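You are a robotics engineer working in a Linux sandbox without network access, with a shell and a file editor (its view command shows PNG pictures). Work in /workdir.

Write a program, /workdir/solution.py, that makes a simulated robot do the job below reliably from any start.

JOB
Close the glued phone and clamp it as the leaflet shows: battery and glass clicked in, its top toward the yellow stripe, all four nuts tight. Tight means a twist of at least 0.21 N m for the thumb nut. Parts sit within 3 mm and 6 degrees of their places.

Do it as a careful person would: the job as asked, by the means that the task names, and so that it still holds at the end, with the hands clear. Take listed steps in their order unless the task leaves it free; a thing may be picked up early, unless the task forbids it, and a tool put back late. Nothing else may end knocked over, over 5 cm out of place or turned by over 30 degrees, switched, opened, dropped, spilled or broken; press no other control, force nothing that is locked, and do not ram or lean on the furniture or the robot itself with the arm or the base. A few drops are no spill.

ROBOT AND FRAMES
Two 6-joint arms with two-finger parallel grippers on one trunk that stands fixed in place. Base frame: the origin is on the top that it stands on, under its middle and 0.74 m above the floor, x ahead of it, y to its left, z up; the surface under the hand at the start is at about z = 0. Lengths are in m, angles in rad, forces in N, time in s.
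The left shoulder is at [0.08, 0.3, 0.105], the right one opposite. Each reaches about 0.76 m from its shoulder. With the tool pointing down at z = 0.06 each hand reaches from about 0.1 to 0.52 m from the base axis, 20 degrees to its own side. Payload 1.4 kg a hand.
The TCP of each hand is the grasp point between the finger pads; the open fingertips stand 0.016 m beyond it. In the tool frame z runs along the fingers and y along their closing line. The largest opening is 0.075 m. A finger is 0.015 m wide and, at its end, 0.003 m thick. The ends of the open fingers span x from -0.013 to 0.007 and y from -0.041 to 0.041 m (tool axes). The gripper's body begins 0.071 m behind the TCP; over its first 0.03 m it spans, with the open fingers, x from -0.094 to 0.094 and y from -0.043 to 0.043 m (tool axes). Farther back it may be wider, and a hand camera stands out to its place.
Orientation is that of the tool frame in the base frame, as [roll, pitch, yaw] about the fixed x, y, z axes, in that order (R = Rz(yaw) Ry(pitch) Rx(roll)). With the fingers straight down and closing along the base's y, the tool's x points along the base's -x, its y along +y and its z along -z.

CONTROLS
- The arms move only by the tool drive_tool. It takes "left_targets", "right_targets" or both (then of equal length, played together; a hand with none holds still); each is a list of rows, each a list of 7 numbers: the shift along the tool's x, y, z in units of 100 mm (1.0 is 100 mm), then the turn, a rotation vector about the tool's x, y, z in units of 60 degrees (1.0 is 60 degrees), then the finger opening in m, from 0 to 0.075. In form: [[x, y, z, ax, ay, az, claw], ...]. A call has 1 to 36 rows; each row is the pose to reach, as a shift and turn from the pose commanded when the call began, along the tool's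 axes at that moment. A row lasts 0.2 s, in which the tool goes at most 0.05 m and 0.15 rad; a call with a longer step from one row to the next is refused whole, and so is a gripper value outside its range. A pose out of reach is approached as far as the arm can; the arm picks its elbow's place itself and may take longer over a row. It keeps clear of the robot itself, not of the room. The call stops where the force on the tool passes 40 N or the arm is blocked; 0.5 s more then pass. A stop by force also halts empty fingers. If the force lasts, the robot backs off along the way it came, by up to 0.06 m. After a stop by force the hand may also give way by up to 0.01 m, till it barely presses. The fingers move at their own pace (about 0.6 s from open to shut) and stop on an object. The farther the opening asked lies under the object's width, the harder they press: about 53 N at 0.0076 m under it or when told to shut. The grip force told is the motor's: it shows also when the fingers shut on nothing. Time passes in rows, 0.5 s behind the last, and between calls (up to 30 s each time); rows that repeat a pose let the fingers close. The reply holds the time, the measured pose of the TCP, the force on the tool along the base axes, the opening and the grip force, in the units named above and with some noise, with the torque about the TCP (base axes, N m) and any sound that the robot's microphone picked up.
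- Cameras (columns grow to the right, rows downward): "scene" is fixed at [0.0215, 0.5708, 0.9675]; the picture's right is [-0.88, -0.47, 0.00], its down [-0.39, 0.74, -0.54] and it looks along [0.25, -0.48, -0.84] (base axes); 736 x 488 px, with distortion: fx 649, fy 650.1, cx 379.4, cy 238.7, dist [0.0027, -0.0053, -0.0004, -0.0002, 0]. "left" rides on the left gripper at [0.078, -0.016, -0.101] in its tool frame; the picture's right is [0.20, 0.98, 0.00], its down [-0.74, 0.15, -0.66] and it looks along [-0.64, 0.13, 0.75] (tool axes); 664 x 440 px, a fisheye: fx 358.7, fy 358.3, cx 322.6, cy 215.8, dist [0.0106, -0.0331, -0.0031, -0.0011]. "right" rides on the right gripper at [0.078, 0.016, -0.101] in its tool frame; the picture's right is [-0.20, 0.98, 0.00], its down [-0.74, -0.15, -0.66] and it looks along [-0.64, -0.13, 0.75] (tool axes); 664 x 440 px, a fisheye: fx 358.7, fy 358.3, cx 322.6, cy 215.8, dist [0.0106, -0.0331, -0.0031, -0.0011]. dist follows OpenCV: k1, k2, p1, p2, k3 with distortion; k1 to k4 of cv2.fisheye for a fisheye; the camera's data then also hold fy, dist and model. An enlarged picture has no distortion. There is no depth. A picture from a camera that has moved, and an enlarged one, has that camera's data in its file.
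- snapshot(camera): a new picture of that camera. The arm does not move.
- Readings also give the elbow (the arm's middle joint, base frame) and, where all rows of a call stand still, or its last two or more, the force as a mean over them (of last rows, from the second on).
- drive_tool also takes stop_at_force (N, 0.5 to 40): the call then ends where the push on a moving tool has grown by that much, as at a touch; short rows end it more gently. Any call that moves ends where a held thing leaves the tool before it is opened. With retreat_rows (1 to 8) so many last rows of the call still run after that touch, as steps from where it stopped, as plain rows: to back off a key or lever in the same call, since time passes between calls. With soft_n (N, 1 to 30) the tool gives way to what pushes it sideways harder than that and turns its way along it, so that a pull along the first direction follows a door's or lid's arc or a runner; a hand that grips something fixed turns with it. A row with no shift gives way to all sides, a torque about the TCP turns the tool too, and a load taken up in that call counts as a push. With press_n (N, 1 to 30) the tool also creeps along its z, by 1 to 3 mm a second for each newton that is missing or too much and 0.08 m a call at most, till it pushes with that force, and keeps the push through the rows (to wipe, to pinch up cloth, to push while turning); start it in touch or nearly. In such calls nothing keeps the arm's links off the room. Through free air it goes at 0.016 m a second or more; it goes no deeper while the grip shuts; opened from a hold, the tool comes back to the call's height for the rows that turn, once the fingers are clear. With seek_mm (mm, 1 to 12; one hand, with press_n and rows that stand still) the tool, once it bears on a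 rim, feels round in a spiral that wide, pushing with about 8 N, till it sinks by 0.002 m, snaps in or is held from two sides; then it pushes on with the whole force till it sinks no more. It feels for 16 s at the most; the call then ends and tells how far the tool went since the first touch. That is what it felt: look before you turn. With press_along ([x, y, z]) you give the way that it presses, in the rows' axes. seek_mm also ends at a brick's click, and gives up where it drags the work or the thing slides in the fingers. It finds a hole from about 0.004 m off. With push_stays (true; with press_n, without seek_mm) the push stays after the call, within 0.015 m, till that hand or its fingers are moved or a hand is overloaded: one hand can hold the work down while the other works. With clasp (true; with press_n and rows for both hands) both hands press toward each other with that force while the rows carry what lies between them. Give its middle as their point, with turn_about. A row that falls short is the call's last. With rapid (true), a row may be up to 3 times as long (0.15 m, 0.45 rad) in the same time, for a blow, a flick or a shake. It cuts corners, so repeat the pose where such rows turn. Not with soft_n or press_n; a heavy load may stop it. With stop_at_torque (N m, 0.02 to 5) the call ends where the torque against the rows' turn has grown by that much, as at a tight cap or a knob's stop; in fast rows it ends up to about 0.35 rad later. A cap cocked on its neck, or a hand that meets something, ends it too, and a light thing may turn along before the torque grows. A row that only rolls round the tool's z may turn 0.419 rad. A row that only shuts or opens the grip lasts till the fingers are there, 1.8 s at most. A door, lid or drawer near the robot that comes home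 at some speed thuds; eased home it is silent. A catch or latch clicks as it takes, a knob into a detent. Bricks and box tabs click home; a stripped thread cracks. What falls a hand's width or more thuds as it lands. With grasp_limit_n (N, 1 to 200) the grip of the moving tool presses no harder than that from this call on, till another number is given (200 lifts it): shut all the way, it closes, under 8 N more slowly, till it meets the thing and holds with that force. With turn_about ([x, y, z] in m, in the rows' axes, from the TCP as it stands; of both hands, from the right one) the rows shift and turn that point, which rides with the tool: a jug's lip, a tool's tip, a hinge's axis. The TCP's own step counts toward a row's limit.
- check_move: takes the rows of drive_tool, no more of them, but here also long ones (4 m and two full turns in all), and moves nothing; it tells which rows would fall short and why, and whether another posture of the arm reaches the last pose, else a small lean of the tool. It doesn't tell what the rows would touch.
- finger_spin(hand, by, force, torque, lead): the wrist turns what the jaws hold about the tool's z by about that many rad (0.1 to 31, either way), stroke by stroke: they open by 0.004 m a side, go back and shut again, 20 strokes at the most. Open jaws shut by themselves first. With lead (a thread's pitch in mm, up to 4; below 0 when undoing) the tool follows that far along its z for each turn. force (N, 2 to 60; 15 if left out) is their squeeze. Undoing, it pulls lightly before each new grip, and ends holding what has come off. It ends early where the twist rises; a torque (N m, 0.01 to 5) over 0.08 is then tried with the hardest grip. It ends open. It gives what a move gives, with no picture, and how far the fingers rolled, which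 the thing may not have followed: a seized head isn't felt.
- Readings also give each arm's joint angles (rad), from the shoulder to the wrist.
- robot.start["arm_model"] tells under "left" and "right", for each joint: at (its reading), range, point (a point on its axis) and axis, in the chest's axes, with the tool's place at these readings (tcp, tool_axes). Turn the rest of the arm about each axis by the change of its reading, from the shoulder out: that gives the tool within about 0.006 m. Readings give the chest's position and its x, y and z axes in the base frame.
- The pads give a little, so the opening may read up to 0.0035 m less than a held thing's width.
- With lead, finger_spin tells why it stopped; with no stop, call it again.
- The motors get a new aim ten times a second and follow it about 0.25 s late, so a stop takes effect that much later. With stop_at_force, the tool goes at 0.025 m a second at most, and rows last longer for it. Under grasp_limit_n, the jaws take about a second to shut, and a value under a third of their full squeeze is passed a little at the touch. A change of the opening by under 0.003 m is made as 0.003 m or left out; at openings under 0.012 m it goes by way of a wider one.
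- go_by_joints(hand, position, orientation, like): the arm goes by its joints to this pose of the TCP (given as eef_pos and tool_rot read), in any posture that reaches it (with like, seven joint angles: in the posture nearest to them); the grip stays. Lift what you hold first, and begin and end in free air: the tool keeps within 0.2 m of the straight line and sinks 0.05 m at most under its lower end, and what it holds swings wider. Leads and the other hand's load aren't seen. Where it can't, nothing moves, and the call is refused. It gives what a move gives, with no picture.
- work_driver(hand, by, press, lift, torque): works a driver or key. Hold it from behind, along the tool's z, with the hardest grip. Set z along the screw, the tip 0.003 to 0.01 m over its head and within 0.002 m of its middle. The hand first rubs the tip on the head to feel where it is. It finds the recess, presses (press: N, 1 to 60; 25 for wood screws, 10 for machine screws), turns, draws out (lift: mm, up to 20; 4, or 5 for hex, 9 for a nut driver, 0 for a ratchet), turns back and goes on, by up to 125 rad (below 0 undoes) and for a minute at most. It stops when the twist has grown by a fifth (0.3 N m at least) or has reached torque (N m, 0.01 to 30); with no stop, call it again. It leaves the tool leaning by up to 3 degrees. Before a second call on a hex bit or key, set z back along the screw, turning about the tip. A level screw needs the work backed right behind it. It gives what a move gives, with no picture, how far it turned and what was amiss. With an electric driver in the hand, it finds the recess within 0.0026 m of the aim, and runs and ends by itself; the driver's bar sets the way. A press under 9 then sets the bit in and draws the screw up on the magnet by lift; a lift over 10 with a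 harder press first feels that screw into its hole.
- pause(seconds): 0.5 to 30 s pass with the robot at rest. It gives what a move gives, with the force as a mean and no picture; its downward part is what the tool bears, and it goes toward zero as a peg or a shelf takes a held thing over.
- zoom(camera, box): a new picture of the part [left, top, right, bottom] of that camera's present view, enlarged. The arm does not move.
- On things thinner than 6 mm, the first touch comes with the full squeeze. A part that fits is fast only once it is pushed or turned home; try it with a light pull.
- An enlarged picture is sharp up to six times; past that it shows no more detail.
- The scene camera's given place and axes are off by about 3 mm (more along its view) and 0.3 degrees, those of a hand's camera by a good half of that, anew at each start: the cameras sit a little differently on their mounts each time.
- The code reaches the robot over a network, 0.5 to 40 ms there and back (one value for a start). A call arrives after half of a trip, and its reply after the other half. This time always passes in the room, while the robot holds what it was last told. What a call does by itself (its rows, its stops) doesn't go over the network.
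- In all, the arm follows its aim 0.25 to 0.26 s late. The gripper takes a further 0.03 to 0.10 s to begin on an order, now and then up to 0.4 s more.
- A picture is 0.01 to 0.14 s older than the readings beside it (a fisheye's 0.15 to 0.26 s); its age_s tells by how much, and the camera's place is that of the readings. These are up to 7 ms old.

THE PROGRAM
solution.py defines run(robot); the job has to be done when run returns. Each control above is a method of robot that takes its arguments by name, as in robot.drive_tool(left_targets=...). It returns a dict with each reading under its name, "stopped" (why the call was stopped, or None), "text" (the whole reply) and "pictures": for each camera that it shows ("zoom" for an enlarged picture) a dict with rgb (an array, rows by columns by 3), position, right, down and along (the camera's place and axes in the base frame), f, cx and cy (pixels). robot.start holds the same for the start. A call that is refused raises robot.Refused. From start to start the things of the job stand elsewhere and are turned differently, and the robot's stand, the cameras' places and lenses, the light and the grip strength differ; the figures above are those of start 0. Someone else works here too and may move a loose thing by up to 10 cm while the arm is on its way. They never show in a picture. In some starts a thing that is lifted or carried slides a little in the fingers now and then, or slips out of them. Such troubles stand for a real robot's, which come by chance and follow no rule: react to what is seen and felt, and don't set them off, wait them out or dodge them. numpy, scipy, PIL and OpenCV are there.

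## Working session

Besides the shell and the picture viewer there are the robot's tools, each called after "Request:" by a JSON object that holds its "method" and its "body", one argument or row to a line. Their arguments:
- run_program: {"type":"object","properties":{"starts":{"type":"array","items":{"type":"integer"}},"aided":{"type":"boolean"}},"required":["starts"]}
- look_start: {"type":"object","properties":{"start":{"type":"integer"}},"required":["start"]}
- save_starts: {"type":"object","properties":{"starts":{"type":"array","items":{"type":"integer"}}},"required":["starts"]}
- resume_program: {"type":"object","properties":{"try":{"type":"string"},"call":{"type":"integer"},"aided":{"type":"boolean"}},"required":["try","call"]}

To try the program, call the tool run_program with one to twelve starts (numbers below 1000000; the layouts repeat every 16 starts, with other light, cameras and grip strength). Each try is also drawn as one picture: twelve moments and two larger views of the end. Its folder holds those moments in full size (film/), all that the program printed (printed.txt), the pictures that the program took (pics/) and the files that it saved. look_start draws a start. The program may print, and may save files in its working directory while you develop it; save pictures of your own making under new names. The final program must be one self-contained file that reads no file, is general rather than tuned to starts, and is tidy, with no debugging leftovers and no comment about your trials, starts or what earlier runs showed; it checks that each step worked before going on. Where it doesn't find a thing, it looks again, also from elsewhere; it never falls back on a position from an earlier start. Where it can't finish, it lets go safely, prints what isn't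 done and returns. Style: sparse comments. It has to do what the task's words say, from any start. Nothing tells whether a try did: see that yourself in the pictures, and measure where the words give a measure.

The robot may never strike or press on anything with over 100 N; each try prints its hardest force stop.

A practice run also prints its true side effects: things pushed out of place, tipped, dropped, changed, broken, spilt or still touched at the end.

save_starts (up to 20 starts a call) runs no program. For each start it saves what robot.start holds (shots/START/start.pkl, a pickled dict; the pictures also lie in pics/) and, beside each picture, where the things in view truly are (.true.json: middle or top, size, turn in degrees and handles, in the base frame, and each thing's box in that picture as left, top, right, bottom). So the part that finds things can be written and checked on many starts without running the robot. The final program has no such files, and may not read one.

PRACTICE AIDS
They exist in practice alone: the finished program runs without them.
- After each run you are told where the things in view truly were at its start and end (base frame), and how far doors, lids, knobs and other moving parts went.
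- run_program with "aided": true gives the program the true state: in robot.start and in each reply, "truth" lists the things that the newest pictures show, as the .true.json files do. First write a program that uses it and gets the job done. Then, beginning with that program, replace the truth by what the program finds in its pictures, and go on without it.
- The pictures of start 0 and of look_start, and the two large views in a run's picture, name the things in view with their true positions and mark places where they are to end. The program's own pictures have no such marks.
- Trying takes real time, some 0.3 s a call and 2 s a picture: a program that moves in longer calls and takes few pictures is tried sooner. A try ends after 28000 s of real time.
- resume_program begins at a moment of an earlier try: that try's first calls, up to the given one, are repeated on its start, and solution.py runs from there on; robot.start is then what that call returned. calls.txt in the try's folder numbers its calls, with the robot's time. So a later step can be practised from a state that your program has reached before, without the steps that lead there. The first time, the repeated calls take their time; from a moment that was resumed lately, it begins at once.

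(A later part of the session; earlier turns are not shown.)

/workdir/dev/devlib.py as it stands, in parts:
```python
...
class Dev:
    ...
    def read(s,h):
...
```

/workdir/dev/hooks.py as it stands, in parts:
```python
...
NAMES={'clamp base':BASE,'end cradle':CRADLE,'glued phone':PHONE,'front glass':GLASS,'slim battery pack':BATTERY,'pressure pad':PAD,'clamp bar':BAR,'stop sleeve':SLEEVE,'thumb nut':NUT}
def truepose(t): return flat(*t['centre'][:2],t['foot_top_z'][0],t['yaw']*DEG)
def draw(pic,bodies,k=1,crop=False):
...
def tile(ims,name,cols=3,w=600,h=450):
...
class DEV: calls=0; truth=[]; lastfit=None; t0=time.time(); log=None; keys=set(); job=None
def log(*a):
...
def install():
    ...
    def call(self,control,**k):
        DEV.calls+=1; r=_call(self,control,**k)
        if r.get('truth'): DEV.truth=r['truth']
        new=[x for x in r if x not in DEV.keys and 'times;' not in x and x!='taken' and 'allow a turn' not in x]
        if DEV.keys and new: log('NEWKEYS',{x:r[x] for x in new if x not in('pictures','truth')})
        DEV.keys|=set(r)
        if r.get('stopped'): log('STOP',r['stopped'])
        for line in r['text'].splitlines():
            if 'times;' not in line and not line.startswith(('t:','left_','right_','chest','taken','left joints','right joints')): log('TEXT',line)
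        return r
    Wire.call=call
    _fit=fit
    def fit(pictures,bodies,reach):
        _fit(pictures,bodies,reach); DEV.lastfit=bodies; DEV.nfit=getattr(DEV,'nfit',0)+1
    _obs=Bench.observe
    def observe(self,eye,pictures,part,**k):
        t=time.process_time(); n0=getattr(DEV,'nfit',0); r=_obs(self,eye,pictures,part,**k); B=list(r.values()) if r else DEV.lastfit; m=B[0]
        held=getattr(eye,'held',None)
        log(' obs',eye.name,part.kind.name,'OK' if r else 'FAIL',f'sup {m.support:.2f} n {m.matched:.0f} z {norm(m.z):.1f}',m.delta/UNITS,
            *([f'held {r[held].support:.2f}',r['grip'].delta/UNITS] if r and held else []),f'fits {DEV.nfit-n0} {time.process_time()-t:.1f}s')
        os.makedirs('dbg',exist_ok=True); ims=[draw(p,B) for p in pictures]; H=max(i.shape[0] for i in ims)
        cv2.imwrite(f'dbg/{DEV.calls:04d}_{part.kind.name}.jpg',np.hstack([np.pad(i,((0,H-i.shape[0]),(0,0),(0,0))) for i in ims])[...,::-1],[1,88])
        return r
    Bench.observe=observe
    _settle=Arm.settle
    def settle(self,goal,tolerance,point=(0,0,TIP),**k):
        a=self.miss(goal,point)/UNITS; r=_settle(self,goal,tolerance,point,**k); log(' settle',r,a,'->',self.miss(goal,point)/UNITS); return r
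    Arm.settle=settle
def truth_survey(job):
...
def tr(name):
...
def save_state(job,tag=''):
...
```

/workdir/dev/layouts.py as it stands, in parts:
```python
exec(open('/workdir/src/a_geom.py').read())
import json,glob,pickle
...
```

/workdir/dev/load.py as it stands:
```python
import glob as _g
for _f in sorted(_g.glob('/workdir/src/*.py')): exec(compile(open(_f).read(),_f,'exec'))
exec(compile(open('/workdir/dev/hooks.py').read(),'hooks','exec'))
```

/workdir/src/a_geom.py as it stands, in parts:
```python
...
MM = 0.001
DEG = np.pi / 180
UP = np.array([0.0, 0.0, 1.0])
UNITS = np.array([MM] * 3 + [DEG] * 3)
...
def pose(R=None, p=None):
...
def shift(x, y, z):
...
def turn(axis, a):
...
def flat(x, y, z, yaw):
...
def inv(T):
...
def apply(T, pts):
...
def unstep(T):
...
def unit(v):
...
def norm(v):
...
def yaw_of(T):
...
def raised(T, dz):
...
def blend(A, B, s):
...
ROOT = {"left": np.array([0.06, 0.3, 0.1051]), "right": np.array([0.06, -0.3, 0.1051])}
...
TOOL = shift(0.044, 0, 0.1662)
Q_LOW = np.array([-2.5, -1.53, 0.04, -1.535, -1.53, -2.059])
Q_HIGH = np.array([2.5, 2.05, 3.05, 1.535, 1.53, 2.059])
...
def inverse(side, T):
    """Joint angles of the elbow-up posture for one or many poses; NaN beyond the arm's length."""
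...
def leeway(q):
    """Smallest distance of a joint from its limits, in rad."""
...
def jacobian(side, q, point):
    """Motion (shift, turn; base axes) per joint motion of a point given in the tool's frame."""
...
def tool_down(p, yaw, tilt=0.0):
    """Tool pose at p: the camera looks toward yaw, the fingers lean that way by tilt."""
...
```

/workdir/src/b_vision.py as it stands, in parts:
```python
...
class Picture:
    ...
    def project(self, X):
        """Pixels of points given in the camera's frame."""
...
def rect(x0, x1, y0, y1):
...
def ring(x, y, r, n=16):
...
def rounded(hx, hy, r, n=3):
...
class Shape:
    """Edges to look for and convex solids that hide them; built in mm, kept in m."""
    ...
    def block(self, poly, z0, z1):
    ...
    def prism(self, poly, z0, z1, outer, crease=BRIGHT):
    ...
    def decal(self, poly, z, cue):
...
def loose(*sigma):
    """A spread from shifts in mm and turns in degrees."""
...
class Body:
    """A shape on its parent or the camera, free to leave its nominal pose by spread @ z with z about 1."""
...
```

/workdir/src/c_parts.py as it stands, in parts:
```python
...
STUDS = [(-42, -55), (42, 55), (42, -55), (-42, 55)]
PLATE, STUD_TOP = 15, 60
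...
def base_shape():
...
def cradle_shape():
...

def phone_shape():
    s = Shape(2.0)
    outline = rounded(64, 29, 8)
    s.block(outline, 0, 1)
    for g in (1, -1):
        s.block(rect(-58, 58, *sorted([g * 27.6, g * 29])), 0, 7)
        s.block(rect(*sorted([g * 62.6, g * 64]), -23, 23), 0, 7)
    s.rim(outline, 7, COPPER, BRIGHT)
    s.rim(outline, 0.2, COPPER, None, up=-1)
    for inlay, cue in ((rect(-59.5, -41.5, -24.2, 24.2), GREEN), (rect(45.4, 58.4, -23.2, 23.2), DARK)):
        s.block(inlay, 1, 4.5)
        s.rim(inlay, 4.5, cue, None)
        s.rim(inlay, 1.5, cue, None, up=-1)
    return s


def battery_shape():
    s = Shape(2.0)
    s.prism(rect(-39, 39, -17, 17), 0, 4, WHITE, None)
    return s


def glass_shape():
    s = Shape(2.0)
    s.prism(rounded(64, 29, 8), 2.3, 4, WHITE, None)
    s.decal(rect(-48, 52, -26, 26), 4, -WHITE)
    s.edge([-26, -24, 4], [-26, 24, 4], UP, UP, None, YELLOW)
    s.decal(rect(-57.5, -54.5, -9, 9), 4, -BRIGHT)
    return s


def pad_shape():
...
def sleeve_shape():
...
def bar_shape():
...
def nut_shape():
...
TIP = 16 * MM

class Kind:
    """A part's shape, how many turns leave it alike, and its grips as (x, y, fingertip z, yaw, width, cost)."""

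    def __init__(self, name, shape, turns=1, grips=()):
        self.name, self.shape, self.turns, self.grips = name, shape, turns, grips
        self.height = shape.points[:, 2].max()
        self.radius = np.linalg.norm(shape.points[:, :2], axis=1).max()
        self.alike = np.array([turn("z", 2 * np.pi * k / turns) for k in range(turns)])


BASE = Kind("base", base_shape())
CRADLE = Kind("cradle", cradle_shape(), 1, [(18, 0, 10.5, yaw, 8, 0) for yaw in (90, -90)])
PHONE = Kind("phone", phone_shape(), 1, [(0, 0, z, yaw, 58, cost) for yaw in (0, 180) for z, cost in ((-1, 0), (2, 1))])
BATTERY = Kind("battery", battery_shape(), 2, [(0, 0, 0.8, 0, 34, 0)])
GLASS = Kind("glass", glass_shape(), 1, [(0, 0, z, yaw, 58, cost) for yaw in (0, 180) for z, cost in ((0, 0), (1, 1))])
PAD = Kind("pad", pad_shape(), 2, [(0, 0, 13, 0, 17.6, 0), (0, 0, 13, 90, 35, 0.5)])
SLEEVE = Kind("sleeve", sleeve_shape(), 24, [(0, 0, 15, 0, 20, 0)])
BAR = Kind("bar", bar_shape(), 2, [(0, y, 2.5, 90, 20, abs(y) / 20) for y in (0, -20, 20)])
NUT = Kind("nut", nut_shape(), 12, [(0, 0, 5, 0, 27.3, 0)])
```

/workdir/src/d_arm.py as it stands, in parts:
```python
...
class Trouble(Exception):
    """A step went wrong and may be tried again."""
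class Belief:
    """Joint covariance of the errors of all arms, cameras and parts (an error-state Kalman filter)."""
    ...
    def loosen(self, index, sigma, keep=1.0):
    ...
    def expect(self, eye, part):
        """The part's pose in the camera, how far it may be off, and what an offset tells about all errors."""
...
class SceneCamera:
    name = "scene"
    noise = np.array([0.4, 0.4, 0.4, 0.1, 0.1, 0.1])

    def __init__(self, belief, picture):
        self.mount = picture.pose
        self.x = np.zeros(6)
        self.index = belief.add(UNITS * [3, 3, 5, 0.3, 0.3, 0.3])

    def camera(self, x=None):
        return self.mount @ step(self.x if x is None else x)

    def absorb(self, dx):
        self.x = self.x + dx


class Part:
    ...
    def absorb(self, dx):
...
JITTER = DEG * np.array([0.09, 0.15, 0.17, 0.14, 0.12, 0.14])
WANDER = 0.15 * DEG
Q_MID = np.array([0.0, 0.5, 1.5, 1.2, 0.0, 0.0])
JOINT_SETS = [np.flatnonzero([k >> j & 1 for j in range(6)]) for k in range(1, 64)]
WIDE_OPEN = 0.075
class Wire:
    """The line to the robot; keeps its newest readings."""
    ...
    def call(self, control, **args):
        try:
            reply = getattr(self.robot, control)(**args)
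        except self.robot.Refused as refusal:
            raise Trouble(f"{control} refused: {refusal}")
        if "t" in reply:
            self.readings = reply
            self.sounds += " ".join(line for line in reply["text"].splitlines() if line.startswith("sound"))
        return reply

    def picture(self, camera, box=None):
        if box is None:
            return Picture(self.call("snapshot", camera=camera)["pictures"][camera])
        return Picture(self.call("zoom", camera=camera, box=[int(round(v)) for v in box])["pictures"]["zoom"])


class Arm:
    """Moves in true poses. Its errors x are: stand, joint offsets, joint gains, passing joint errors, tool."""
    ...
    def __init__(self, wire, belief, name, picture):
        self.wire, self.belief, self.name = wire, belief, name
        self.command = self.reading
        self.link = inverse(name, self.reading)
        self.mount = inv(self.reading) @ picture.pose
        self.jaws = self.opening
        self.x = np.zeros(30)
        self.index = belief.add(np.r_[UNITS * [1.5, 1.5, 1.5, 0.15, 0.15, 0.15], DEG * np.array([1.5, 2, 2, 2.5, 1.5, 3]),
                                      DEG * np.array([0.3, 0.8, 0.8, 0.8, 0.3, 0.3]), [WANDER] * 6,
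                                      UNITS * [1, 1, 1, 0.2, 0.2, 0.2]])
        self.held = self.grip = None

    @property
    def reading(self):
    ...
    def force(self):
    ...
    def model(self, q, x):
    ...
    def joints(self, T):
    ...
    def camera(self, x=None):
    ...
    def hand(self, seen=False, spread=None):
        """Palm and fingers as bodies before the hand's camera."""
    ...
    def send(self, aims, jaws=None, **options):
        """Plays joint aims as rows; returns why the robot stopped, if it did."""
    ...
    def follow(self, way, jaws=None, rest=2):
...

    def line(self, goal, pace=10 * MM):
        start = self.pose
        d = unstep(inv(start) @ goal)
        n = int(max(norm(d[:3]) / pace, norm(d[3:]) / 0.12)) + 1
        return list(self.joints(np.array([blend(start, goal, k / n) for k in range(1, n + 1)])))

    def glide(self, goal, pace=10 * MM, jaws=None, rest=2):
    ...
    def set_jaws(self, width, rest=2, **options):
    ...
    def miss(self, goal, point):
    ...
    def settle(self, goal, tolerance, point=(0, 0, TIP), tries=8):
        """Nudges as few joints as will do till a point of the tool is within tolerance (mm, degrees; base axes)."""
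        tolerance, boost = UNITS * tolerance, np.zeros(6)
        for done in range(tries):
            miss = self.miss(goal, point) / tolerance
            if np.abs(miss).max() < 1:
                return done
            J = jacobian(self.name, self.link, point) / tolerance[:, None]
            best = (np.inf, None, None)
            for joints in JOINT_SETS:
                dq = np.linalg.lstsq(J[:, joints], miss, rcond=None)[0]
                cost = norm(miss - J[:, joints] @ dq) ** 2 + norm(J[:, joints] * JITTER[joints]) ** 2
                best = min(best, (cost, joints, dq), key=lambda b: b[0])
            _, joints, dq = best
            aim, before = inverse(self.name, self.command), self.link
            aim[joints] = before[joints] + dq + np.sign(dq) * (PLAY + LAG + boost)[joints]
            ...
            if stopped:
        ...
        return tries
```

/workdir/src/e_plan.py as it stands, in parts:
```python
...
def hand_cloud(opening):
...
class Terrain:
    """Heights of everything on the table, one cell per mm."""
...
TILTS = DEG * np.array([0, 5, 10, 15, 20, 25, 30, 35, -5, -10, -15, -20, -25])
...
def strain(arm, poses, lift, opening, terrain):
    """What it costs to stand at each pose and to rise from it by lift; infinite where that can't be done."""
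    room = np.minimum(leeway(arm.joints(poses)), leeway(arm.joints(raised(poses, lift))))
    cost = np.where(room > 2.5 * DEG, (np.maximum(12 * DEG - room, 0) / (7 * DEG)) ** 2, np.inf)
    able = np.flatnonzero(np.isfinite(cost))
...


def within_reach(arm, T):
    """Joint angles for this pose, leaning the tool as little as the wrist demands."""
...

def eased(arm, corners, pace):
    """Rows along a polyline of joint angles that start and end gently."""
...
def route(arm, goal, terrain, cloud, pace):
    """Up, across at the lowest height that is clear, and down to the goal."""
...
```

View /workdir/pics/a.png

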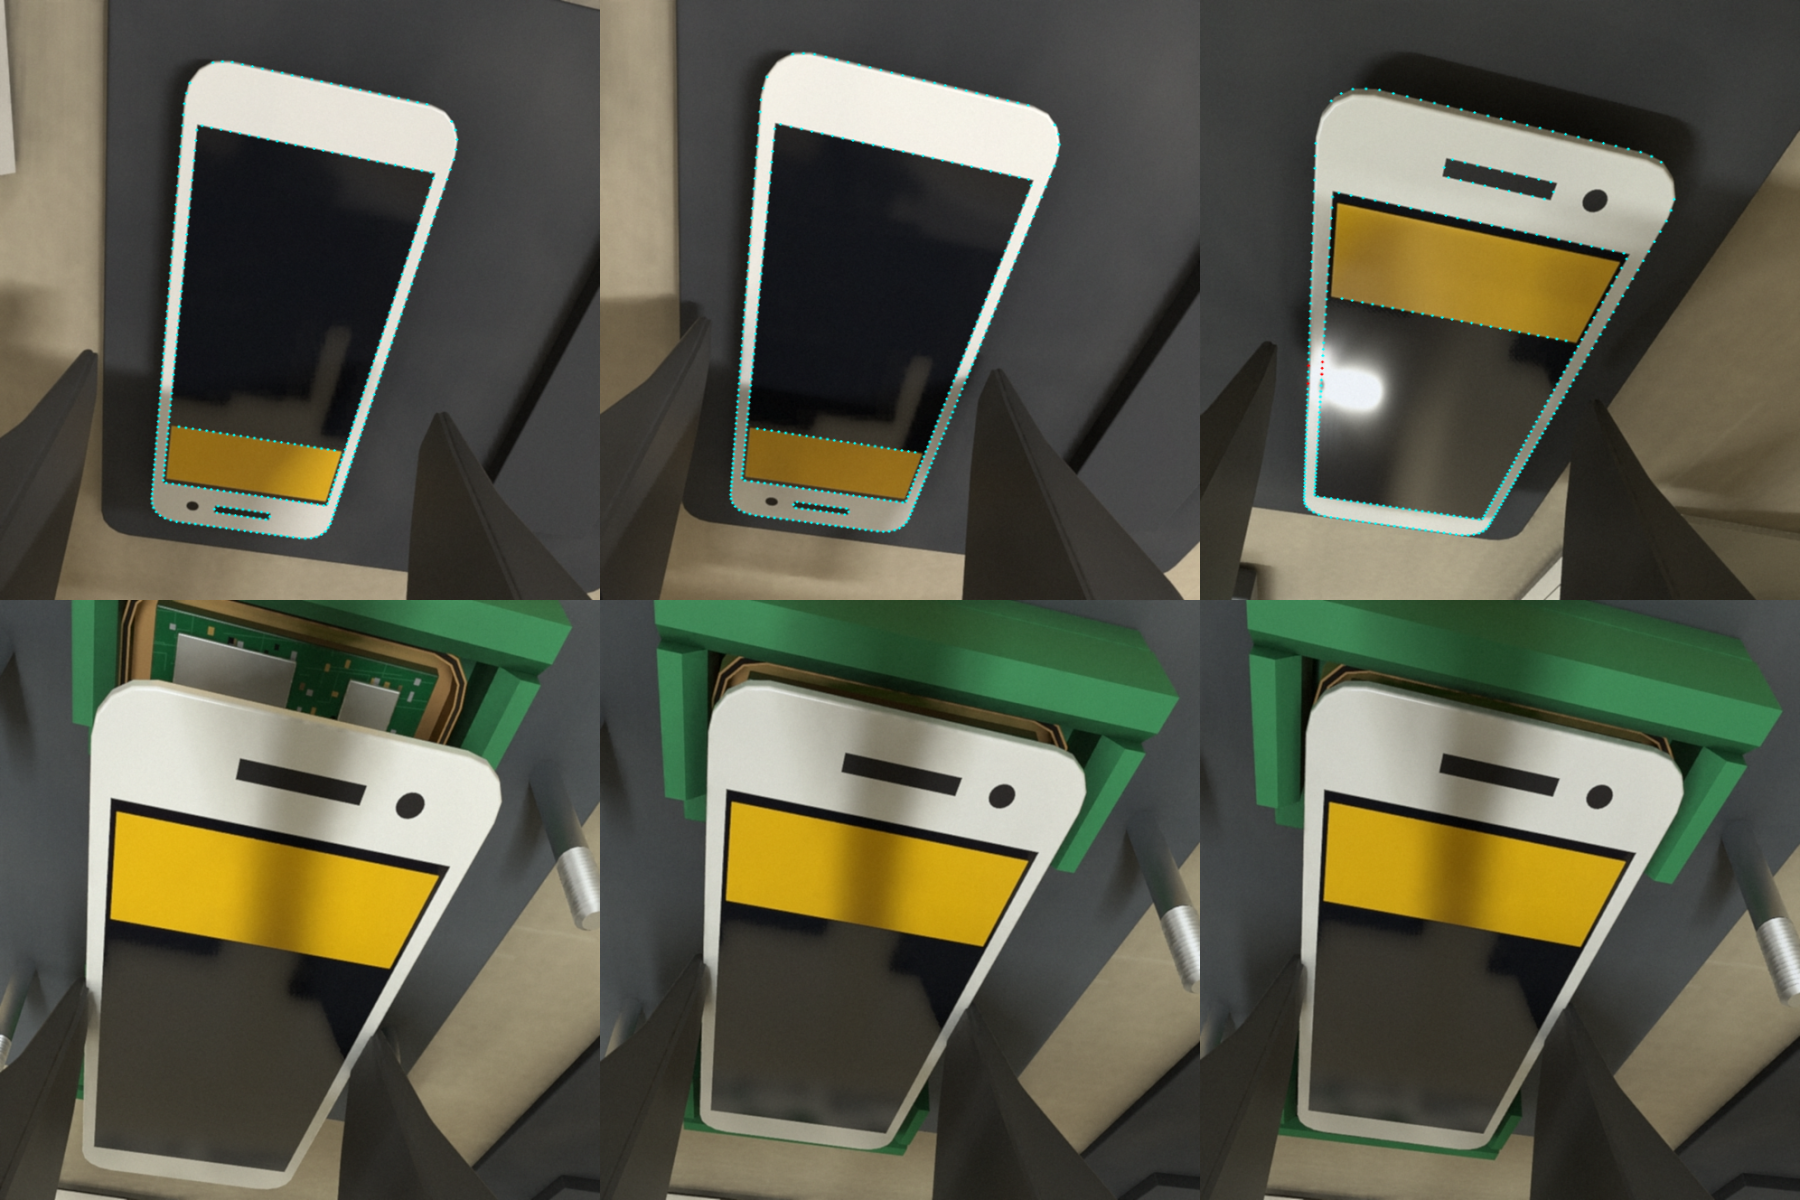

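```bash
cd /workdir; python3 - <<'E'
import re
def sub(f,a,b):
    s=open(f).read(); assert a in s,(f,a); open(f,'w').write(s.replace(a,b))
s=open('src/c_parts.py').read()
i,j=s.index('def phone_shape'),s.index('def battery_shape')
s=s[:i]+'''def phone_shape():
    s = Shape(2.0)
    outline = rounded(64, 29, 8)
    s.block(outline, 0, 1.3)
    for g in (1, -1):
        s.block(rect(-58, 58, *sorted([g * 27.6, g * 29])), 0, 7)
        s.block(rect(*sorted([g * 62.6, g * 64]), -23, 23), 0, 7)
    s.rim(outline, 0.2, COPPER, None, up=-1)
    for inset, cue in ((0.36, -BRIGHT), (1.08, BRIGHT)):
        s.decal(rounded(64 - inset, 29 - inset, 8 - inset), 7.1, cue)
    s.spacing = 1.0
    for inlay, cue in ((rect(-59, -41.1, -24, 24), GREEN), (rect(45.45, 58.45, -23, 23), DARK)):
        s.block(inlay, 1.3, 4.45)
        s.rim(inlay, 4.45, cue, None)
        s.rim(inlay, 1.4, cue, None, up=-1)
    for chip in (rect(-55.4, -46.5, 9.5, 18.5), rect(-55.9, -44.05, -20, -0.1)):
        s.decal(chip, 5.03, -GREEN)
    return s


'''+s[j:]
open('src/c_parts.py','w').write(s)
sub('src/c_parts.py','s.prism(rounded(64, 29, 8), 2.3, 4, WHITE, None)','s.prism(rounded(64, 29, 7.7), 1.5, 4, WHITE, None)')
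sub('src/c_parts.py','rect(-57.5, -54.5, -9, 9)','rect(-57.6, -54.6, -9, 9)')
s=open('src/c_parts.py').read()
i=s.index('class Kind')
s=s[:i]+'''class Kind:
    """A part's shape, how many turns leave it alike, its grips as (x, y, fingertip z, yaw, width, cost),
    and how far the fingertips may be off that height."""

    def __init__(self, name, shape, turns=1, grips=(), give=1.2):
        self.name, self.shape, self.turns, self.grips, self.give = name, shape, turns, grips, give
        self.height = shape.points[:, 2].max()
        self.radius = np.linalg.norm(shape.points[:, :2], axis=1).max()
        self.alike = np.array([turn("z", 2 * np.pi * k / turns) for k in range(turns)])


BASE = Kind("base", base_shape())
CRADLE = Kind("cradle", cradle_shape(), 1, [(18, 0, 10.5, yaw, 8, 0) for yaw in (90, -90)])
PHONE = Kind("phone", phone_shape(), 1, [(0, 0, z, yaw, 58, cost) for yaw in (0, 180) for z, cost in ((-1, 0), (2, 1))])
BATTERY = Kind("battery", battery_shape(), 2, [(0, 0, 0.8, 0, 34, 0)], 0.6)
GLASS = Kind("glass", glass_shape(), 1, [(0, 0, 0.8, yaw, 58, 0) for yaw in (0, 180)], 0.6)
PAD = Kind("pad", pad_shape(), 2, [(0, 0, 13, 0, 17.6, 0), (0, 0, 13, 90, 35, 0.5)])
SLEEVE = Kind("sleeve", sleeve_shape(), 24, [(0, 0, 15, 0, 20, 0)], 1.6)
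BAR = Kind("bar", bar_shape(), 2, [(0, y, 2.5, 90, 20, abs(y) / 20) for y in (0, -20, 20)])
NUT = Kind("nut", nut_shape(), 12, [(0, 0, 4, 0, 27.3, 0)])
'''
open('src/c_parts.py','w').write(s)
sub('src/a_geom.py','Q_LOW = np.array([-2.5, -1.53, 0.04,','Q_LOW = np.array([-2.5, -1.53, 0.56,')
sub('src/d_arm.py','''self.sounds += " ".join(line for line in reply["text"].splitlines() if line.startswith("sound"))''','''self.sounds += str(reply.get("heard") or "")''')
sub('src/d_arm.py','''    def picture(self''','''    def pause(self):
        self.call("pause", seconds=0.5)

    def picture(self''')
sub('src/d_arm.py','WANDER = 0.15 * DEG\n','WANDER = 0.15 * DEG\nSTIFFNESS = np.array([80, 80, 80, 10, 10, 10])\n')
sub('src/d_arm.py','''    def line(self, goal, pace=10 * MM):
        start = self.pose
        d = unstep(inv(start) @ goal)
        n = int(max(norm(d[:3]) / pace, norm(d[3:]) / 0.12)) + 1
        return list(self.joints(np.array([blend(start, goal, k / n) for k in range(1, n + 1)])))
''','''    def reach(self, T):
        """Joint angles for this pose, leaning the tool about its tip as little as the joints demand."""
        tip = apply(T, [0, 0, TIP])
        axis = unit(np.cross(tip - ROOT[self.name], UP))
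        leans = DEG * np.r_[np.arange(0, 10, 0.25), np.arange(10, 60), -np.arange(0.25, 10, 0.25), -np.arange(10, 40)]
        poses = np.tile(shift(*tip), (len(leans), 1, 1))
        poses[:, :3, :3] = Rotation.from_rotvec(np.outer(leans, axis)).as_matrix() @ T[:3, :3]
        q = self.joints(poses @ shift(0, 0, -TIP))
        return q[np.argmax(np.minimum(leeway(q), 1.2 * DEG) - 0.001 * np.abs(leans))]

    def line(self, goal, pace=10 * MM):
        start = self.pose
        d = unstep(inv(start) @ goal)
        n = int(max(norm(d[:3]) / pace, norm(d[3:]) / 0.12)) + 1
        return [self.reach(blend(start, goal, k / n)) for k in range(1, n + 1)]

    def loaded(self, q, force):
        """The joint aim that makes the fingertips push with this force when they are held at q."""
        return q + jacobian(self.name, q, (0, 0, TIP))[:3].T @ force / STIFFNESS
''')
sub('src/d_arm.py','''        tolerance, boost = UNITS * tolerance, np.zeros(6)
''','''        tolerance, boost = UNITS * tolerance, np.zeros(6)
        leaning = self.model(self.reach(goal), self.x)
        goal = shift(*(apply(goal, point) - apply(leaning, point))) @ leaning
''')
s=open('src/e_plan.py').read()
i,j=s.index('def within_reach'),s.index('def eased')
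s=(s[:i]+s[j:]).replace('within_reach(arm, ','arm.reach(').replace('room > 2.5 * DEG','room > 3 * DEG')
open('src/e_plan.py','w').write(s)
E
cat > src/g_bench.py <<'E'


# ---------------------------------------------------------------- the bench: seeing and moving

ON_TABLE = np.array([6, 6, 0.6, 0.3, 0.3, 6])
ANYHOW = np.array([6, 6, 4, 6, 6, 6])
AS_SEEN = np.array([0.3, 0.3, 0.2, 0.2, 0.2, 0.3])
SEATED = np.array([1.0, 1.0, 0.3, 0.2, 0.2, 1.0])
ASKEW = np.array([3, 3, 3, 4, 4, 4])
IN_GRIP = np.array([1, 0.3, 1, 0.8, 1.5, 0.8])


class Slot:
    """A place in the clamp, the heights at which its part engages and is let go, and the aim's tolerance (mm)."""

    def __init__(self, kind, x, y, z, yaw, entry, release, tolerance):
        self.kind, self.pose = kind, flat(x * MM, y * MM, z * MM, yaw * DEG)
        self.entry, self.drop, self.tolerance = (entry - z) * MM, (release - z) * MM, tolerance
        self.part = self.seat = None
        self.done = False


class Bench:
    def __init__(self, robot):
        self.wire, self.belief = Wire(robot), Belief()
        self.first = {name: Picture(data) for name, data in robot.start["pictures"].items()}
        self.scene = SceneCamera(self.belief, self.first["scene"])
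        self.arms = [Arm(self.wire, self.belief, name, self.first[name]) for name in ("left", "right")]
        self.parts, self.fixtures, self.slots, self.base = [], [], [], None

    def add(self, kind, T, sigma):
        self.parts.append(Part(self.belief, kind, T, sigma))
        return self.parts[-1]

    def lying(self):
        return [p for p in self.parts if p.slot is None and all(arm.held is not p for arm in self.arms)]

    def terrain(self, without=(), mover=None):
        placed = [(p.kind, p.pose) for p in self.lying() if p not in without]
        placed += [(s.kind, self.base.pose @ s.seat) for s in self.slots if s.part and s.part not in without]
        solids = [apply(T, hull) for kind, T in placed for hull in kind.shape.hulls]
        solids += [np.c_[ring(x, y, r), np.full(16, z)]
                   for x, y, r, z in [(0, 0, 0.055, 0.3)] + [(*ROOT[a.name][:2], 0.05, 0.15) for a in self.arms]]
        solids += [apply(arm.pose, hand_cloud(arm.opening)) + 0.2 * UP for arm in self.arms if mover not in (None, arm)]
        return Terrain(solids + self.fixtures)

    # ------------------------------------------------------------ seeing

    def staged(self, eye, part, T, spread, slip, extra):
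        """The bodies that a picture of this part shows or is hidden by."""
        main = Body(part.kind.shape, T, spread=spread)
        bodies = {part: main}
        if part is self.base:
            for slot in self.slots:
                if slot.part:
                    bodies[slot.part] = Body(slot.kind.shape, slot.seat, main, loose(*extra.get(slot.part, AS_SEEN)))
        for other in self.lying():
            if other is not part and norm((other.pose - part.pose)[:2, 3]) < other.kind.radius + part.kind.radius + 0.03:
                bodies[other] = Body(other.kind.shape, T @ inv(part.pose) @ other.pose, seen=False, margin=2 * MM)
        if eye is not self.scene:
            bodies["palm"], bodies["finger"], bodies["thumb"] = eye.hand()
            if eye.held:
                bodies["grip"] = Body(None, shift(0, 0, TIP), bodies["palm"], loose(*(slip * IN_GRIP)))
                bodies[eye.held] = Body(eye.held.kind.shape, shift(0, 0, -TIP) @ eye.grip, bodies["grip"], margin=0.8 * MM)
        return bodies

    def match(self, eye, pictures, part, slip=1.0, extra=None, tries=4):
        """Fits a part, what is in the hand and the extra seated parts, from several first guesses."""
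        extra = extra or {}
        T, spread, gain = self.belief.expect(eye, part)
        sizes = np.linalg.norm(spread, axis=1)
        off = max((sizes[:3].max() + sizes[3:].max() * part.kind.radius) / MM, slip if eye.held else 0,
                  *(sigma[0] for sigma in extra.values()))
        reach = [r for r in (16, 8, 4) if r < 4 * off] + [2, 1.2]
        rng, best = np.random.default_rng(0), (-np.inf, None)
        for attempt in range(tries):
            bodies = self.staged(eye, part, T, spread, slip, extra)
            free = [bodies[key] for key in (part, "grip", *extra) if key in bodies]
            for body in free if attempt else ():
                body.z = rng.normal(size=len(body.z)) * 0.8
            fit(pictures, list(bodies.values()), reach)
            wanted = [bodies[key].support for key in (part, eye.held, *extra) if key]
            best = max(best, (sum(wanted) - 0.003 * sum(norm(b.z) ** 2 for b in free), bodies), key=lambda b: b[0])
            if min(wanted) > 0.9:
                break
        return best[1], gain

    def trust(self, eye, part, bodies, gain):
        main = bodies[part]
        dx = gain @ main.z
        for thing in [self.scene, *self.arms, *self.parts]:
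            thing.absorb(dx[thing.index])
        self.belief.P -= gain @ (np.eye(6) - main.cov) @ gain.T
        if eye.held and bodies[eye.held].support > 0.5:
            eye.grip = eye.mount @ bodies[eye.held].pose

    def zoom(self, eye, points, margin=20):
        """A picture of just the part of the view that holds these points."""
        frame = self.first[eye.name]
        uv = frame.project(apply(inv(eye.camera()), points))
        low, high = np.maximum(uv.min(0) - margin, 0), np.minimum(uv.max(0) + margin, frame.size)
        shape = frame.size / frame.size[1] if eye is self.scene else np.ones(2)
        size = max(((high - low) / shape).max(), 82 if eye is self.scene else 130) * shape
        if size[1] > 400:
            return self.wire.picture(eye.name)
        corner = np.clip((low + high - size) / 2, 0, frame.size - size)
        return self.wire.picture(eye.name, np.r_[corner, corner + size])

    def look(self, eye, part, focus=None, **options):
        """Sees a part about where it is expected and updates all beliefs. Returns the fitted bodies or None."""
        self.belief.loosen(part.index, UNITS * ([0.1, 0.1, 0, 0, 0, 0.04] if part is self.base else [0.3, 0.3, 0, 0, 0, 0.3]))
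        for again in (False, True):
            if part is self.base and eye is not self.scene:
                pictures = [self.wire.picture(eye.name)] + ([] if focus is None else [self.zoom(eye, focus)])
            else:
                pictures = [self.zoom(eye, apply(part.pose, part.kind.shape.points), 50 if again else 30)]
            bodies, gain = self.match(eye, pictures, part, **options)
            main = bodies[part]
            if main.support > 0.6 and main.matched > 14 and (again or norm(main.z) < 4.5):
                self.trust(eye, part, bodies, gain)
                return bodies
            self.wire.pause()
            self.belief.loosen(part.index, UNITS * [3, 3, 1, 0.5, 0.5, 2])
            options["tries"] = 12
        return None

    def find_fingers(self, arm, pictures):
        """Corrects the camera's place on the hand from pictures of the open fingers."""
        mount = Body(None, np.eye(4), spread=loose(1.5, 1.5, 2.2, 0.12, 0.12, 0.12))
        palm, *fingers = arm.hand(seen=True)
        palm.parent, palm.shape = mount, None
        fit(pictures, [mount, palm, *fingers], (6, 3, 1.5, 1))
        arm.mount = inv(palm.pose)
        return min(f.support for f in fingers)

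    # ------------------------------------------------------------ moving

    def travel(self, arm, goal, jaws=None):
        for other in self.arms:
            if other is not arm and other.busy:
                self.park(other)
        self.carry(arm, goal, jaws)
        arm.busy = True
        self.wire.pause()

    def carry(self, arm, goal, jaws=None):
        cloud = hand_cloud(max(arm.opening, jaws or 0))
        if arm.held:
            cloud = np.vstack([cloud, apply(arm.grip, arm.held.kind.shape.edges[::2, 0])])
        way = route(arm, goal, self.terrain(mover=arm), cloud, 0.028 if arm.held else 0.042)
        widths = None if jaws is None else [arm.jaws if k < len(way) // 2 else jaws for k in range(len(way) + 1)]
        arm.follow(way, widths, rest=1)

    def park(self, arm):
        az = 0.0 if arm.name == "left" else -35 * DEG
        self.carry(arm, tool_down(ROOT[arm.name] * [1, 1, 0] + [0.18 * np.cos(az), 0.18 * np.sin(az), 0.15], az))
        arm.busy = False
E
python3 - <<'E'
def sub(f,a,b):
    s=open(f).read(); assert a in s,(f,a); open(f,'w').write(s.replace(a,b))
sub('/workdir/src/d_arm.py','        self.held = self.grip = None\n','        self.held = self.grip = None\n        self.busy = True\n')
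sub('/workdir/src/d_arm.py','    name = "scene"\n','    name, held = "scene", None\n')
E
cat > src/h_job.py <<'E'


# ---------------------------------------------------------------- the job

ROOM = 14 * MM
LOOSE_ROOM = 5 * MM
CLICK = 1.5 * MM


class Job(Bench):
    def __init__(self, robot):
        super().__init__(robot)
        self.slots = [Slot(CRADLE, -50.7, 0, 15.4, 180, 22.5, 15, 0.7), Slot(CRADLE, 50.7, 0, 15.4, 0, 22.5, 15, 0.7),
                      Slot(PHONE, 0, 0, 23, 0, 38, 23, 0.9), Slot(BATTERY, 1.7, 0, 26, 0, 26, 26.5, 0.45),
                      Slot(GLASS, 0, 0, 30, 0, 36.5, 31, 0.7), Slot(PAD, 0, 0, 32.6, 0, 38, 32.6, 0.8)]
        self.slots += [Slot(SLEEVE, x, y, 15.4, 0, STUD_TOP, 21, 0.6) for x, y in STUDS]
        self.slots += [Slot(BAR, x, 0, 43.5, 0, STUD_TOP, 44.5, 0.6) for x in (-42, 42)]
        self.slots += [Slot(NUT, x, y, 53.6, 0, STUD_TOP, 58, 0.45) for x, y in STUDS]
        self.phone = self.slots[2]

    # ------------------------------------------------------------ calibration

    def calibrate(self, arm):
        """Views the base with the wrist rolled three ways."""
        out = (self.base.pose[:3, 3] - ROOT[arm.name]) * [1, 1, 0]
        az = np.arctan2(out[1], out[0])
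        for roll, height in ((0, 0.14), (55, 0.13), (-55, 0.12), (0, 0.11)):
            p = ROOT[arm.name] * [1, 1, 0] + unit(out) * min(norm(out) - 0.03, 0.46) + height * UP
            look = self.base.pose[:3, 3] - p
            self.travel(arm, tool_down(p, az + roll * DEG * (1 if norm(look[:2]) < 0.06 else 0.6)))
            self.look(arm, self.base, tries=14)

    # ------------------------------------------------------------ planning

    def options(self, kind, T, lift, room, terrain, grips):
        """For each arm and grip: the lowest strain over the part's like turns, and that turn."""
        found = {}
        for arm in self.arms:
            if norm((T[:3, 3] - ROOT[arm.name])[:2]) < 0.7:
                for grip in grips:
                    cost = strain(arm, T @ kind.alike @ grip.pose, lift, min(grip.width + room, WIDE_OPEN), terrain)
                    if np.isfinite(cost.min()):
                        found[arm, grip] = (cost.min(), kind.alike[cost.argmin()])
        return found

    def plan(self, part, slots):
        """The easiest way to bring a part to one of these slots: cost, arm, grip, turn, slot, turn."""
        terrain = self.terrain(without=[part])
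        grips = [Grip(g, t) for g in part.kind.grips for t in TILTS]
        takes = self.options(part.kind, part.pose, 20 * MM, ROOM, terrain, grips)
        plans = []
        for slot in slots:
            gives = self.options(part.kind, self.above(slot, slot.drop), slot.entry + 6 * MM - slot.drop, LOOSE_ROOM, terrain, grips)
            plans += [(takes[key][0] + cost + key[1].cost, *key, takes[key][1], slot, way)
                      for key, (cost, way) in gives.items() if key in takes]
        return min(plans, key=lambda p: p[0], default=None)

    def above(self, slot, lift):
        """The pose of a part lifted from its place; battery and glass go by the phone."""
        T = slot.pose
        if slot.kind in (BATTERY, GLASS):
            T = flat(*self.phone.seat[:2, 3], 0, yaw_of(self.phone.seat)) @ T
        return self.base.pose @ raised(T, lift)

    # ------------------------------------------------------------ taking

    def take(self, arm, part, grip, way):
        def goal(lift=0.0):
            return raised(part.pose @ way @ grip.pose, lift)

        def sight(**options):
            if not self.look(arm, part, **options):
                raise Trouble("the part isn't where it was")

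        above = part.kind.height - apply(grip.pose, [0, 0, TIP])[2] + 8 * MM
        self.travel(arm, goal(above + 14 * MM), WIDE_OPEN)
        sight(tries=10)
        arm.glide(goal(above), jaws=min(grip.width + ROOM, WIDE_OPEN))
        sight()
        arm.settle(goal(above), [1.5, 1.5, 3, 1.5, 1.5, 1.5])
        arm.glide(goal(1.5 * MM), 6 * MM)
        sight()
        arm.settle(goal(), [1.2, 1.2, part.kind.give, 0.9, 0.9, 1.2])
        held = inv(arm.pose) @ part.pose @ way
        arm.set_jaws(0.0, rest=3)
        if abs(arm.opening - grip.width + 1.5 * MM) > 3.5 * MM:
            raise Trouble("missed the grip")
        arm.held, arm.grip = part, shift(0, -apply(held @ grip.pose, [0, 0, TIP])[1], 0) @ held
        arm.glide(raised(arm.pose, 18 * MM), 5 * MM)

    # ------------------------------------------------------------ placing

    def sight_load(self, arm, slot, slip):
        """Sees the held part and the clamp in one view."""
        here = arm.pose @ arm.grip
        focus = np.vstack([apply(raised(here, z), slot.kind.shape.points) for z in (0, -12 * MM)])
        extra = {self.phone.part: 2 * AS_SEEN} if slot.kind is BATTERY else {}
        seen = self.look(arm, self.base, focus, slip=slip, extra=extra, tries=8 if slip > 1 else 3)
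        if not seen or seen[arm.held].support < 0.5:
            raise Trouble("can't see the part over its place")
        for part in extra:
            part.slot.seat = seen[part].local

    def offset(self, arm, slot, way):
        """How the held part lies to its place, in mm and degrees."""
        return unstep(inv(self.above(slot, 0) @ way) @ arm.pose @ arm.grip) / UNITS

    def line_up(self, arm, slot, way, lift, height=1.5):
        yaw = 30 if slot.kind in (SLEEVE, NUT) else slot.tolerance / slot.kind.radius * MM / DEG
        for attempt in range(5):
            self.sight_load(arm, slot, 0.7)
            tolerance = np.array([slot.tolerance, slot.tolerance, height, 1.2, 1.2, yaw]) * (1 + 0.1 * attempt)
            if arm.settle(self.above(slot, lift) @ way @ inv(arm.grip), tolerance, arm.grip[:3, 3], tries=5) == 0:
                break

    def bring(self, arm, slot, way):
        lift = max(slot.entry + 14 * MM, STUD_TOP * MM + 6 * MM - slot.pose[2, 3])
        self.travel(arm, self.above(slot, lift) @ way @ inv(arm.grip))
        self.sight_load(arm, slot, 2.0)

    def insert(self, arm, slot, way):
        def go(lift, pace):
            goal = self.above(slot, lift) @ way @ inv(arm.grip)
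            arm.glide(goal, pace)
            return -arm.miss(goal, arm.grip[:3, 3])[2]

        self.bring(arm, slot, way)
        for _ in range(5):
            go(slot.entry + 3 * MM, 6 * MM)
            self.line_up(arm, slot, way, slot.entry + 3 * MM)
            if slot.entry - slot.drop < 10 * MM or go(slot.entry - 6 * MM, 3 * MM) < 3.5 * MM:
                go(slot.drop, 4 * MM)
                if slot.kind is BATTERY:
                    self.line_up(arm, slot, way, slot.drop + 0.3 * MM, 0.8)
                self.sight_load(arm, slot, 1.0)
                off = self.offset(arm, slot, way)
                print("  lowered", np.round(off, 1), arm.force)
                if off[2] < slot.drop / MM + 2.5 and norm(off[:2]) < 2.5:
                    return
        raise Trouble("the part won't go in")

    def let_go(self, arm):
        arm.set_jaws(min(arm.opening + 1.5 * MM + LOOSE_ROOM, WIDE_OPEN))
        arm.held = None
        self.withdraw(arm)

    def withdraw(self, arm):
        arm.glide(raised(arm.pose, 16 * MM), 4 * MM, rest=0)
        arm.glide(raised(arm.pose, 20 * MM), 8 * MM, WIDE_OPEN)

    def inspect(self, arm, slot):
        """Sees whether the part sits in its place; returns its offset in mm and degrees, or None."""
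        focus = apply(self.base.pose @ slot.seat, slot.kind.shape.points)
        seen = self.look(arm, self.base, focus, extra={slot.part: SEATED}, tries=8)
        if seen and seen[slot.part].support > 0.6:
            slot.seat = seen[slot.part].local
            offs = [unstep(inv(self.above(slot, 0) @ way) @ self.base.pose @ slot.seat) / UNITS for way in slot.kind.alike]
            off = min(offs, key=lambda o: abs(o[5]))
            print("  seated", np.round(off, 1), round(seen[slot.part].support, 2))
            return off
        return None

    def fill(self, kind):
        slots = [s for s in self.slots if s.kind is kind and not s.part]
        plans = [(self.plan(p, slots), p) for p in self.lying() if p.kind is kind]
        (cost, arm, grip, way_in, slot, way_out), part = min((p for p in plans if p[0]), key=lambda p: p[0][0])
        print(kind.name, arm.name, round(cost, 1), "tilt", round(grip.tilt / DEG))
        self.take(arm, part, grip, way_in)
        self.insert(arm, slot, way_out)
        slot.part, part.slot, slot.seat = part, slot, inv(self.base.pose) @ self.above(slot, 0) @ way_out
        self.let_go(arm)
        self.inspect(arm, slot)
        return arm, slot

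    # ------------------------------------------------------------ clicking in

    def press(self, slot, x=0.0):
        """Pushes on the part with the fingertips till it snaps."""
        def goal(lift):
            return self.base.pose @ slot.seat @ shift(x, 0, slot.kind.height + lift) @ grip.pose

        terrain, choices = self.terrain(without=[slot.part]), []
        for arm in self.arms:
            for grip in (Grip((0, 0, 0, yaw, 13, 0), tilt) for yaw in range(0, 360, 30) for tilt in TILTS):
                cost = strain(arm, goal(0)[None], 20 * MM, grip.width, terrain)[0] + 2 * grip.cost + 0.3 * (not arm.busy)
                if np.isfinite(cost) and leeway(arm.loaded(arm.joints(goal(0)), -36 * UP)) > 0:
                    choices.append((cost, arm, grip))
        if not choices:
            raise Trouble("out of reach")
        _, arm, grip = min(choices, key=lambda c: c[0])
        print("press", arm.name, round(grip.tilt / DEG))
        self.travel(arm, goal(30 * MM), grip.width)
        self.look(arm, self.base)
        arm.glide(goal(4 * MM), 6 * MM)
        self.look(arm, self.base)
        arm.settle(goal(4 * MM), [1.5, 1.5, 2, 2, 2, 4])
        arm.glide(goal(-2 * MM), 2 * MM)
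        touch, push, self.wire.sounds = inverse(arm.name, arm.reading), 0.0, ""
        for level in (8, 12, 16, 20, 23, 26, 29, 32, 34):
            start, push = push, push + np.clip(level - arm.force[2], 1, 9)
            aims = [arm.loaded(touch, -f * UP) for f in (*np.linspace(start, push, 3), push, push)]
            stopped = arm.send(aims)
            print("  push", round(push), arm.force, arm.miss(goal(0), (0, 0, TIP)) / UNITS, self.wire.sounds)
            if stopped or self.wire.sounds:
                break
        arm.send([arm.loaded(touch, -f * UP) for f in np.linspace(push, -2, 6)])
        self.withdraw(arm)
        if "snap" in self.wire.sounds:
            slot.seat = raised(slot.seat, -CLICK)
        return arm
E
python3 - <<'E'
s=open('/workdir/dev/hooks.py').read()
i,j=s.index('    _obs=Bench.observe'),s.index('    _settle=Arm.settle')
s=s[:i]+'''    _match=Bench.match
    def match(self,eye,pictures,part,**k):
        t=time.process_time(); n0=getattr(DEV,'nfit',0); r,gain=_match(self,eye,pictures,part,**k); B=list(r.values()); m=r[part]; held=eye.held
        log(' obs',eye.name,part.kind.name,'OK' if m.support>.6 else 'FAIL',f'sup {m.support:.2f} n {m.matched:.0f} z {norm(m.z):.1f}',np.round(m.delta/UNITS,1),
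            *([f'held {r[held].support:.2f}',np.round(r['grip'].delta/UNITS,1)] if held else []),*[f'x {r[p].support:.2f}' for p in k.get('extra') or ()],f'fits {DEV.nfit-n0} {time.process_time()-t:.1f}s')
        os.makedirs('dbg',exist_ok=True); ims=[draw(p,B) for p in pictures]; H=max(i.shape[0] for i in ims)
        cv2.imwrite(f'dbg/{DEV.calls:04d}_{part.kind.name}.jpg',np.hstack([np.pad(i,((0,H-i.shape[0]),(0,0),(0,0))) for i in ims])[...,::-1],[1,85])
        with open('obs.pkl','ab') as f: pickle.dump(dict(call=DEV.calls,eye=eye.name,kind=part.kind.name,id=int(part.index[0]),link=getattr(eye,'link',None),q=inverse(eye.name,eye.reading) if eye.name!='scene' else None,mount=eye.mount,T=m.pose,cov=m.spread@m.cov@m.spread.T,sup=m.support,part=part.pose,held=held and held.kind.name,
            bodies=[(k2 if isinstance(k2,str) else k2.kind.name,b.pose,b.seen,b.support) for k2,b in r.items()],npics=len(pictures),truth=tr(part.kind)),f)
        return r,gain
    Bench.match=match
'''+s[j:]
s=s.replace("if 'times;' not in line and not line.startswith(('t:'","if 'times;' not in line and not line.startswith(('t:','force','mean'")
s=s.replace("log(' settle',r,a,'->',self.miss(goal,point)/UNITS)","log(' settle',r,np.round(a,1),'->',np.round(self.miss(goal,point)/UNITS,1))")
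open('/workdir/dev/hooks.py','w').write(s)
E
cat > solution.py <<'E'
exec(open('/workdir/dev/load.py').read())
def run(robot):
    install(); job=Job(robot)
    try:
        truth_survey(job)
        for arm in job.arms: job.calibrate(arm)
        for kind in (CRADLE,CRADLE,PHONE,BATTERY,GLASS,PAD,SLEEVE,SLEEVE,SLEEVE,SLEEVE,BAR,BAR):
            save_state(job,kind.name)
            try: arm,slot=job.fill(kind)
            except Trouble as e:
                log('TROUBLE',e); job.wire.picture('scene'); arm=[a for a in job.arms if a.busy][0]
                if arm.held: raise
                job.withdraw(arm); job.park(arm); job.wire.picture('scene')
                for p in job.lying():
                    if p.kind is kind: job.parts.remove(p)
                for t in DEV.truth:
                    if NAMES.get(t['name']) is kind and t['foot_top_z'][0]<0.014: job.add(kind,truepose(t),ANYHOW if kind is PAD else ON_TABLE)
                arm,slot=job.fill(kind)
            log(tr(BASE),tr(kind))
            if kind in (BATTERY,GLASS):
                save_state(job,'press')
                arm=job.press(slot); job.inspect(arm,slot); log(tr(kind))
        save_state(job,'nuts')
    except Exception: log(traceback.format_exc())
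E
python3 dev/t14.py 2>&1 | tail -16
```

```text
0 cra:r0/0.0 cra:l15/1.0 pho:l0/0.0 bat:r5/0.1 gla:l0/0.0 pad:r10/0.3 sle:l0/0.0 sle:r0/0.0 sle:l-5/0.2 sle:r-10/0.6 bar:r5/0.7 bar:l20/2.2 nut:l0/0.0 nut:l0/0.0 nut:l0/0.3 nut:r-5/0.4 2s
1 cra:r0/0.0 CRADLE PHONE bat:r0/0.0 GLASS pad:r10/0.5 sle:r0/0.0 sle:r0/0.0 sle:r0/0.0 sle:l25/1.9 bar:r0/0.6 bar:l30/4.7 nut:r0/0.0 nut:r0/0.0 nut:r0/0.0 nut:r0/0.0 2s
2 cra:r0/0.0 cra:r10/0.3 pho:r30/3.3 bat:r0/0.0 GLASS pad:r5/0.1 sle:r0/0.0 sle:r0/0.1 sle:l25/1.9 SLEEVE bar:r5/0.7 BAR nut:r0/0.0 nut:r0/0.0 nut:r0/0.1 nut:r25/1.9 1s
3 cra:l0/0.0 cra:l20/1.2 pho:l5/0.1 bat:r10/0.3 gla:l5/0.1 pad:r10/0.3 sle:l0/0.0 sle:r0/0.0 sle:l-5/0.2 sle:r-10/0.6 bar:l5/0.7 bar:l15/1.4 nut:r0/0.0 nut:l0/0.0 nut:l-5/0.1 nut:r-5/0.4 2s
4 cra:r0/0.0 cra:r0/0.6 pho:r20/1.2 bat:r0/0.0 gla:l35/3.9 pad:r0/0.0 sle:r0/0.0 sle:r0/0.0 sle:r0/0.1 SLEEVE bar:r0/0.6 bar:l30/3.8 nut:r0/0.0 nut:r0/0.0 nut:r0/0.0 nut:r15/0.7 2s
5 cra:r0/0.0 cra:r0/0.0 pho:r0/0.0 bat:r0/0.0 gla:r5/0.1 pad:r5/0.1 sle:r0/0.0 sle:r0/0.0 sle:r-10/0.6 SLEEVE bar:r0/0.6 bar:r25/2.9 nut:r0/0.0 nut:r0/0.0 nut:r-10/0.7 nut:r35/3.8 2s
6 cra:l10/0.3 cra:r15/1.9 pho:l0/0.0 bat:r10/0.3 gla:l0/0.0 pad:r10/0.4 sle:l0/0.0 sle:l0/0.0 sle:r0/0.0 sle:r-10/0.8 bar:l0/0.6 bar:r-10/2.1 nut:l0/0.0 nut:l0/0.0 nut:r0/0.0 nut:r25/1.9 2s
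7 cra:r0/0.0 CRADLE pho:l-10/1.5 bat:r5/0.1 gla:l-5/0.8 pad:r10/0.3 sle:r0/0.0 sle:l-5/0.2 SLEEVE SLEEVE bar:r5/0.7 bar:l20/2.4 nut:r0/0.0 nut:l0/0.2 nut:l-10/0.5 nut:r-10/2.6 1s
8 cra:l0/0.0 cra:r-20/4.8 pho:l0/0.0 bat:r0/0.0 gla:l0/0.0 pad:r20/1.8 sle:l0/0.0 sle:r0/0.0 sle:r0/0.0 sle:r0/0.0 bar:r0/0.6 bar:l5/0.7 nut:l0/0.0 nut:r0/0.0 nut:r0/0.0 nut:r0/0.0 2s
9 cra:r0/0.0 cra:r-5/0.2 pho:r-5/1.4 bat:r0/0.0 GLASS pad:r0/0.0 sle:r0/0.0 sle:r0/0.0 sle:r0/0.0 sle:r30/2.8 bar:r5/0.7 BAR nut:r0/0.0 nut:r0/0.0 nut:r0/0.0 nut:r0/0.0 2s
10 cra:l0/0.0 CRADLE pho:l0/0.0 bat:r5/0.1 gla:l0/0.0 pad:r5/0.1 sle:l0/0.0 sle:l0/0.0 sle:r10/0.4 sle:r35/5.8 bar:l0/0.6 bar:r5/0.7 nut:l0/0.0 nut:l0/0.0 nut:l0/0.0 nut:r-5/0.2 2s
11 cra:r0/0.0 cra:r0/0.0 pho:r10/0.3 bat:r0/0.0 gla:l30/3.2 pad:r10/0.5 sle:r0/0.1 sle:r0/0.1 sle:r0/0.1 SLEEVE bar:r0/2.6 bar:r30/3.8 nut:r0/0.0 nut:r0/0.0 nut:l25/2.1 NUT 2s
12 cra:r0/0.0 cra:r5/0.3 pho:l20/1.2 bat:r0/0.0 gla:l20/1.2 pad:r0/0.0 sle:r0/0.0 sle:r0/0.0 sle:r0/0.0 sle:r0/0.0 bar:r0/0.6 bar:r5/0.7 nut:r0/0.0 nut:r0/0.0 nut:r0/0.0 nut:l0/0.1 2s
13 cra:l0/0.0 CRADLE pho:l0/0.0 bat:r0/0.0 gla:l0/0.0 pad:r5/0.1 sle:r0/0.0 sle:l0/0.0 sle:r-5/0.1 sle:l-10/0.6 bar:l0/0.6 bar:r10/1.1 nut:l0/0.0 nut:l0/0.0 nut:r0/0.0 nut:r0/0.0 2s
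14 cra:l0/0.0 CRADLE pho:l0/0.0 bat:r20/1.2 gla:l0/0.0 pad:r25/1.9 sle:l0/0.0 sle:l0/0.0 sle:l0/0.0 sle:l-10/0.5 bar:l0/0.6 bar:r15/1.9 nut:l0/0.0 nut:l0/0.0 nut:l0/0.0 nut:r20/1.7 2s
15 cra:l0/0.0 CRADLE pho:l15/1.5 bat:r0/0.0 GLASS pad:r0/0.0 sle:r0/0.1 sle:r0/0.1 sle:l15/0.7 sle:l30/2.9 bar:r5/0.7 BAR nut:r0/0.0 nut:r0/0.0 nut:l10/0.4 NUT 2s
```

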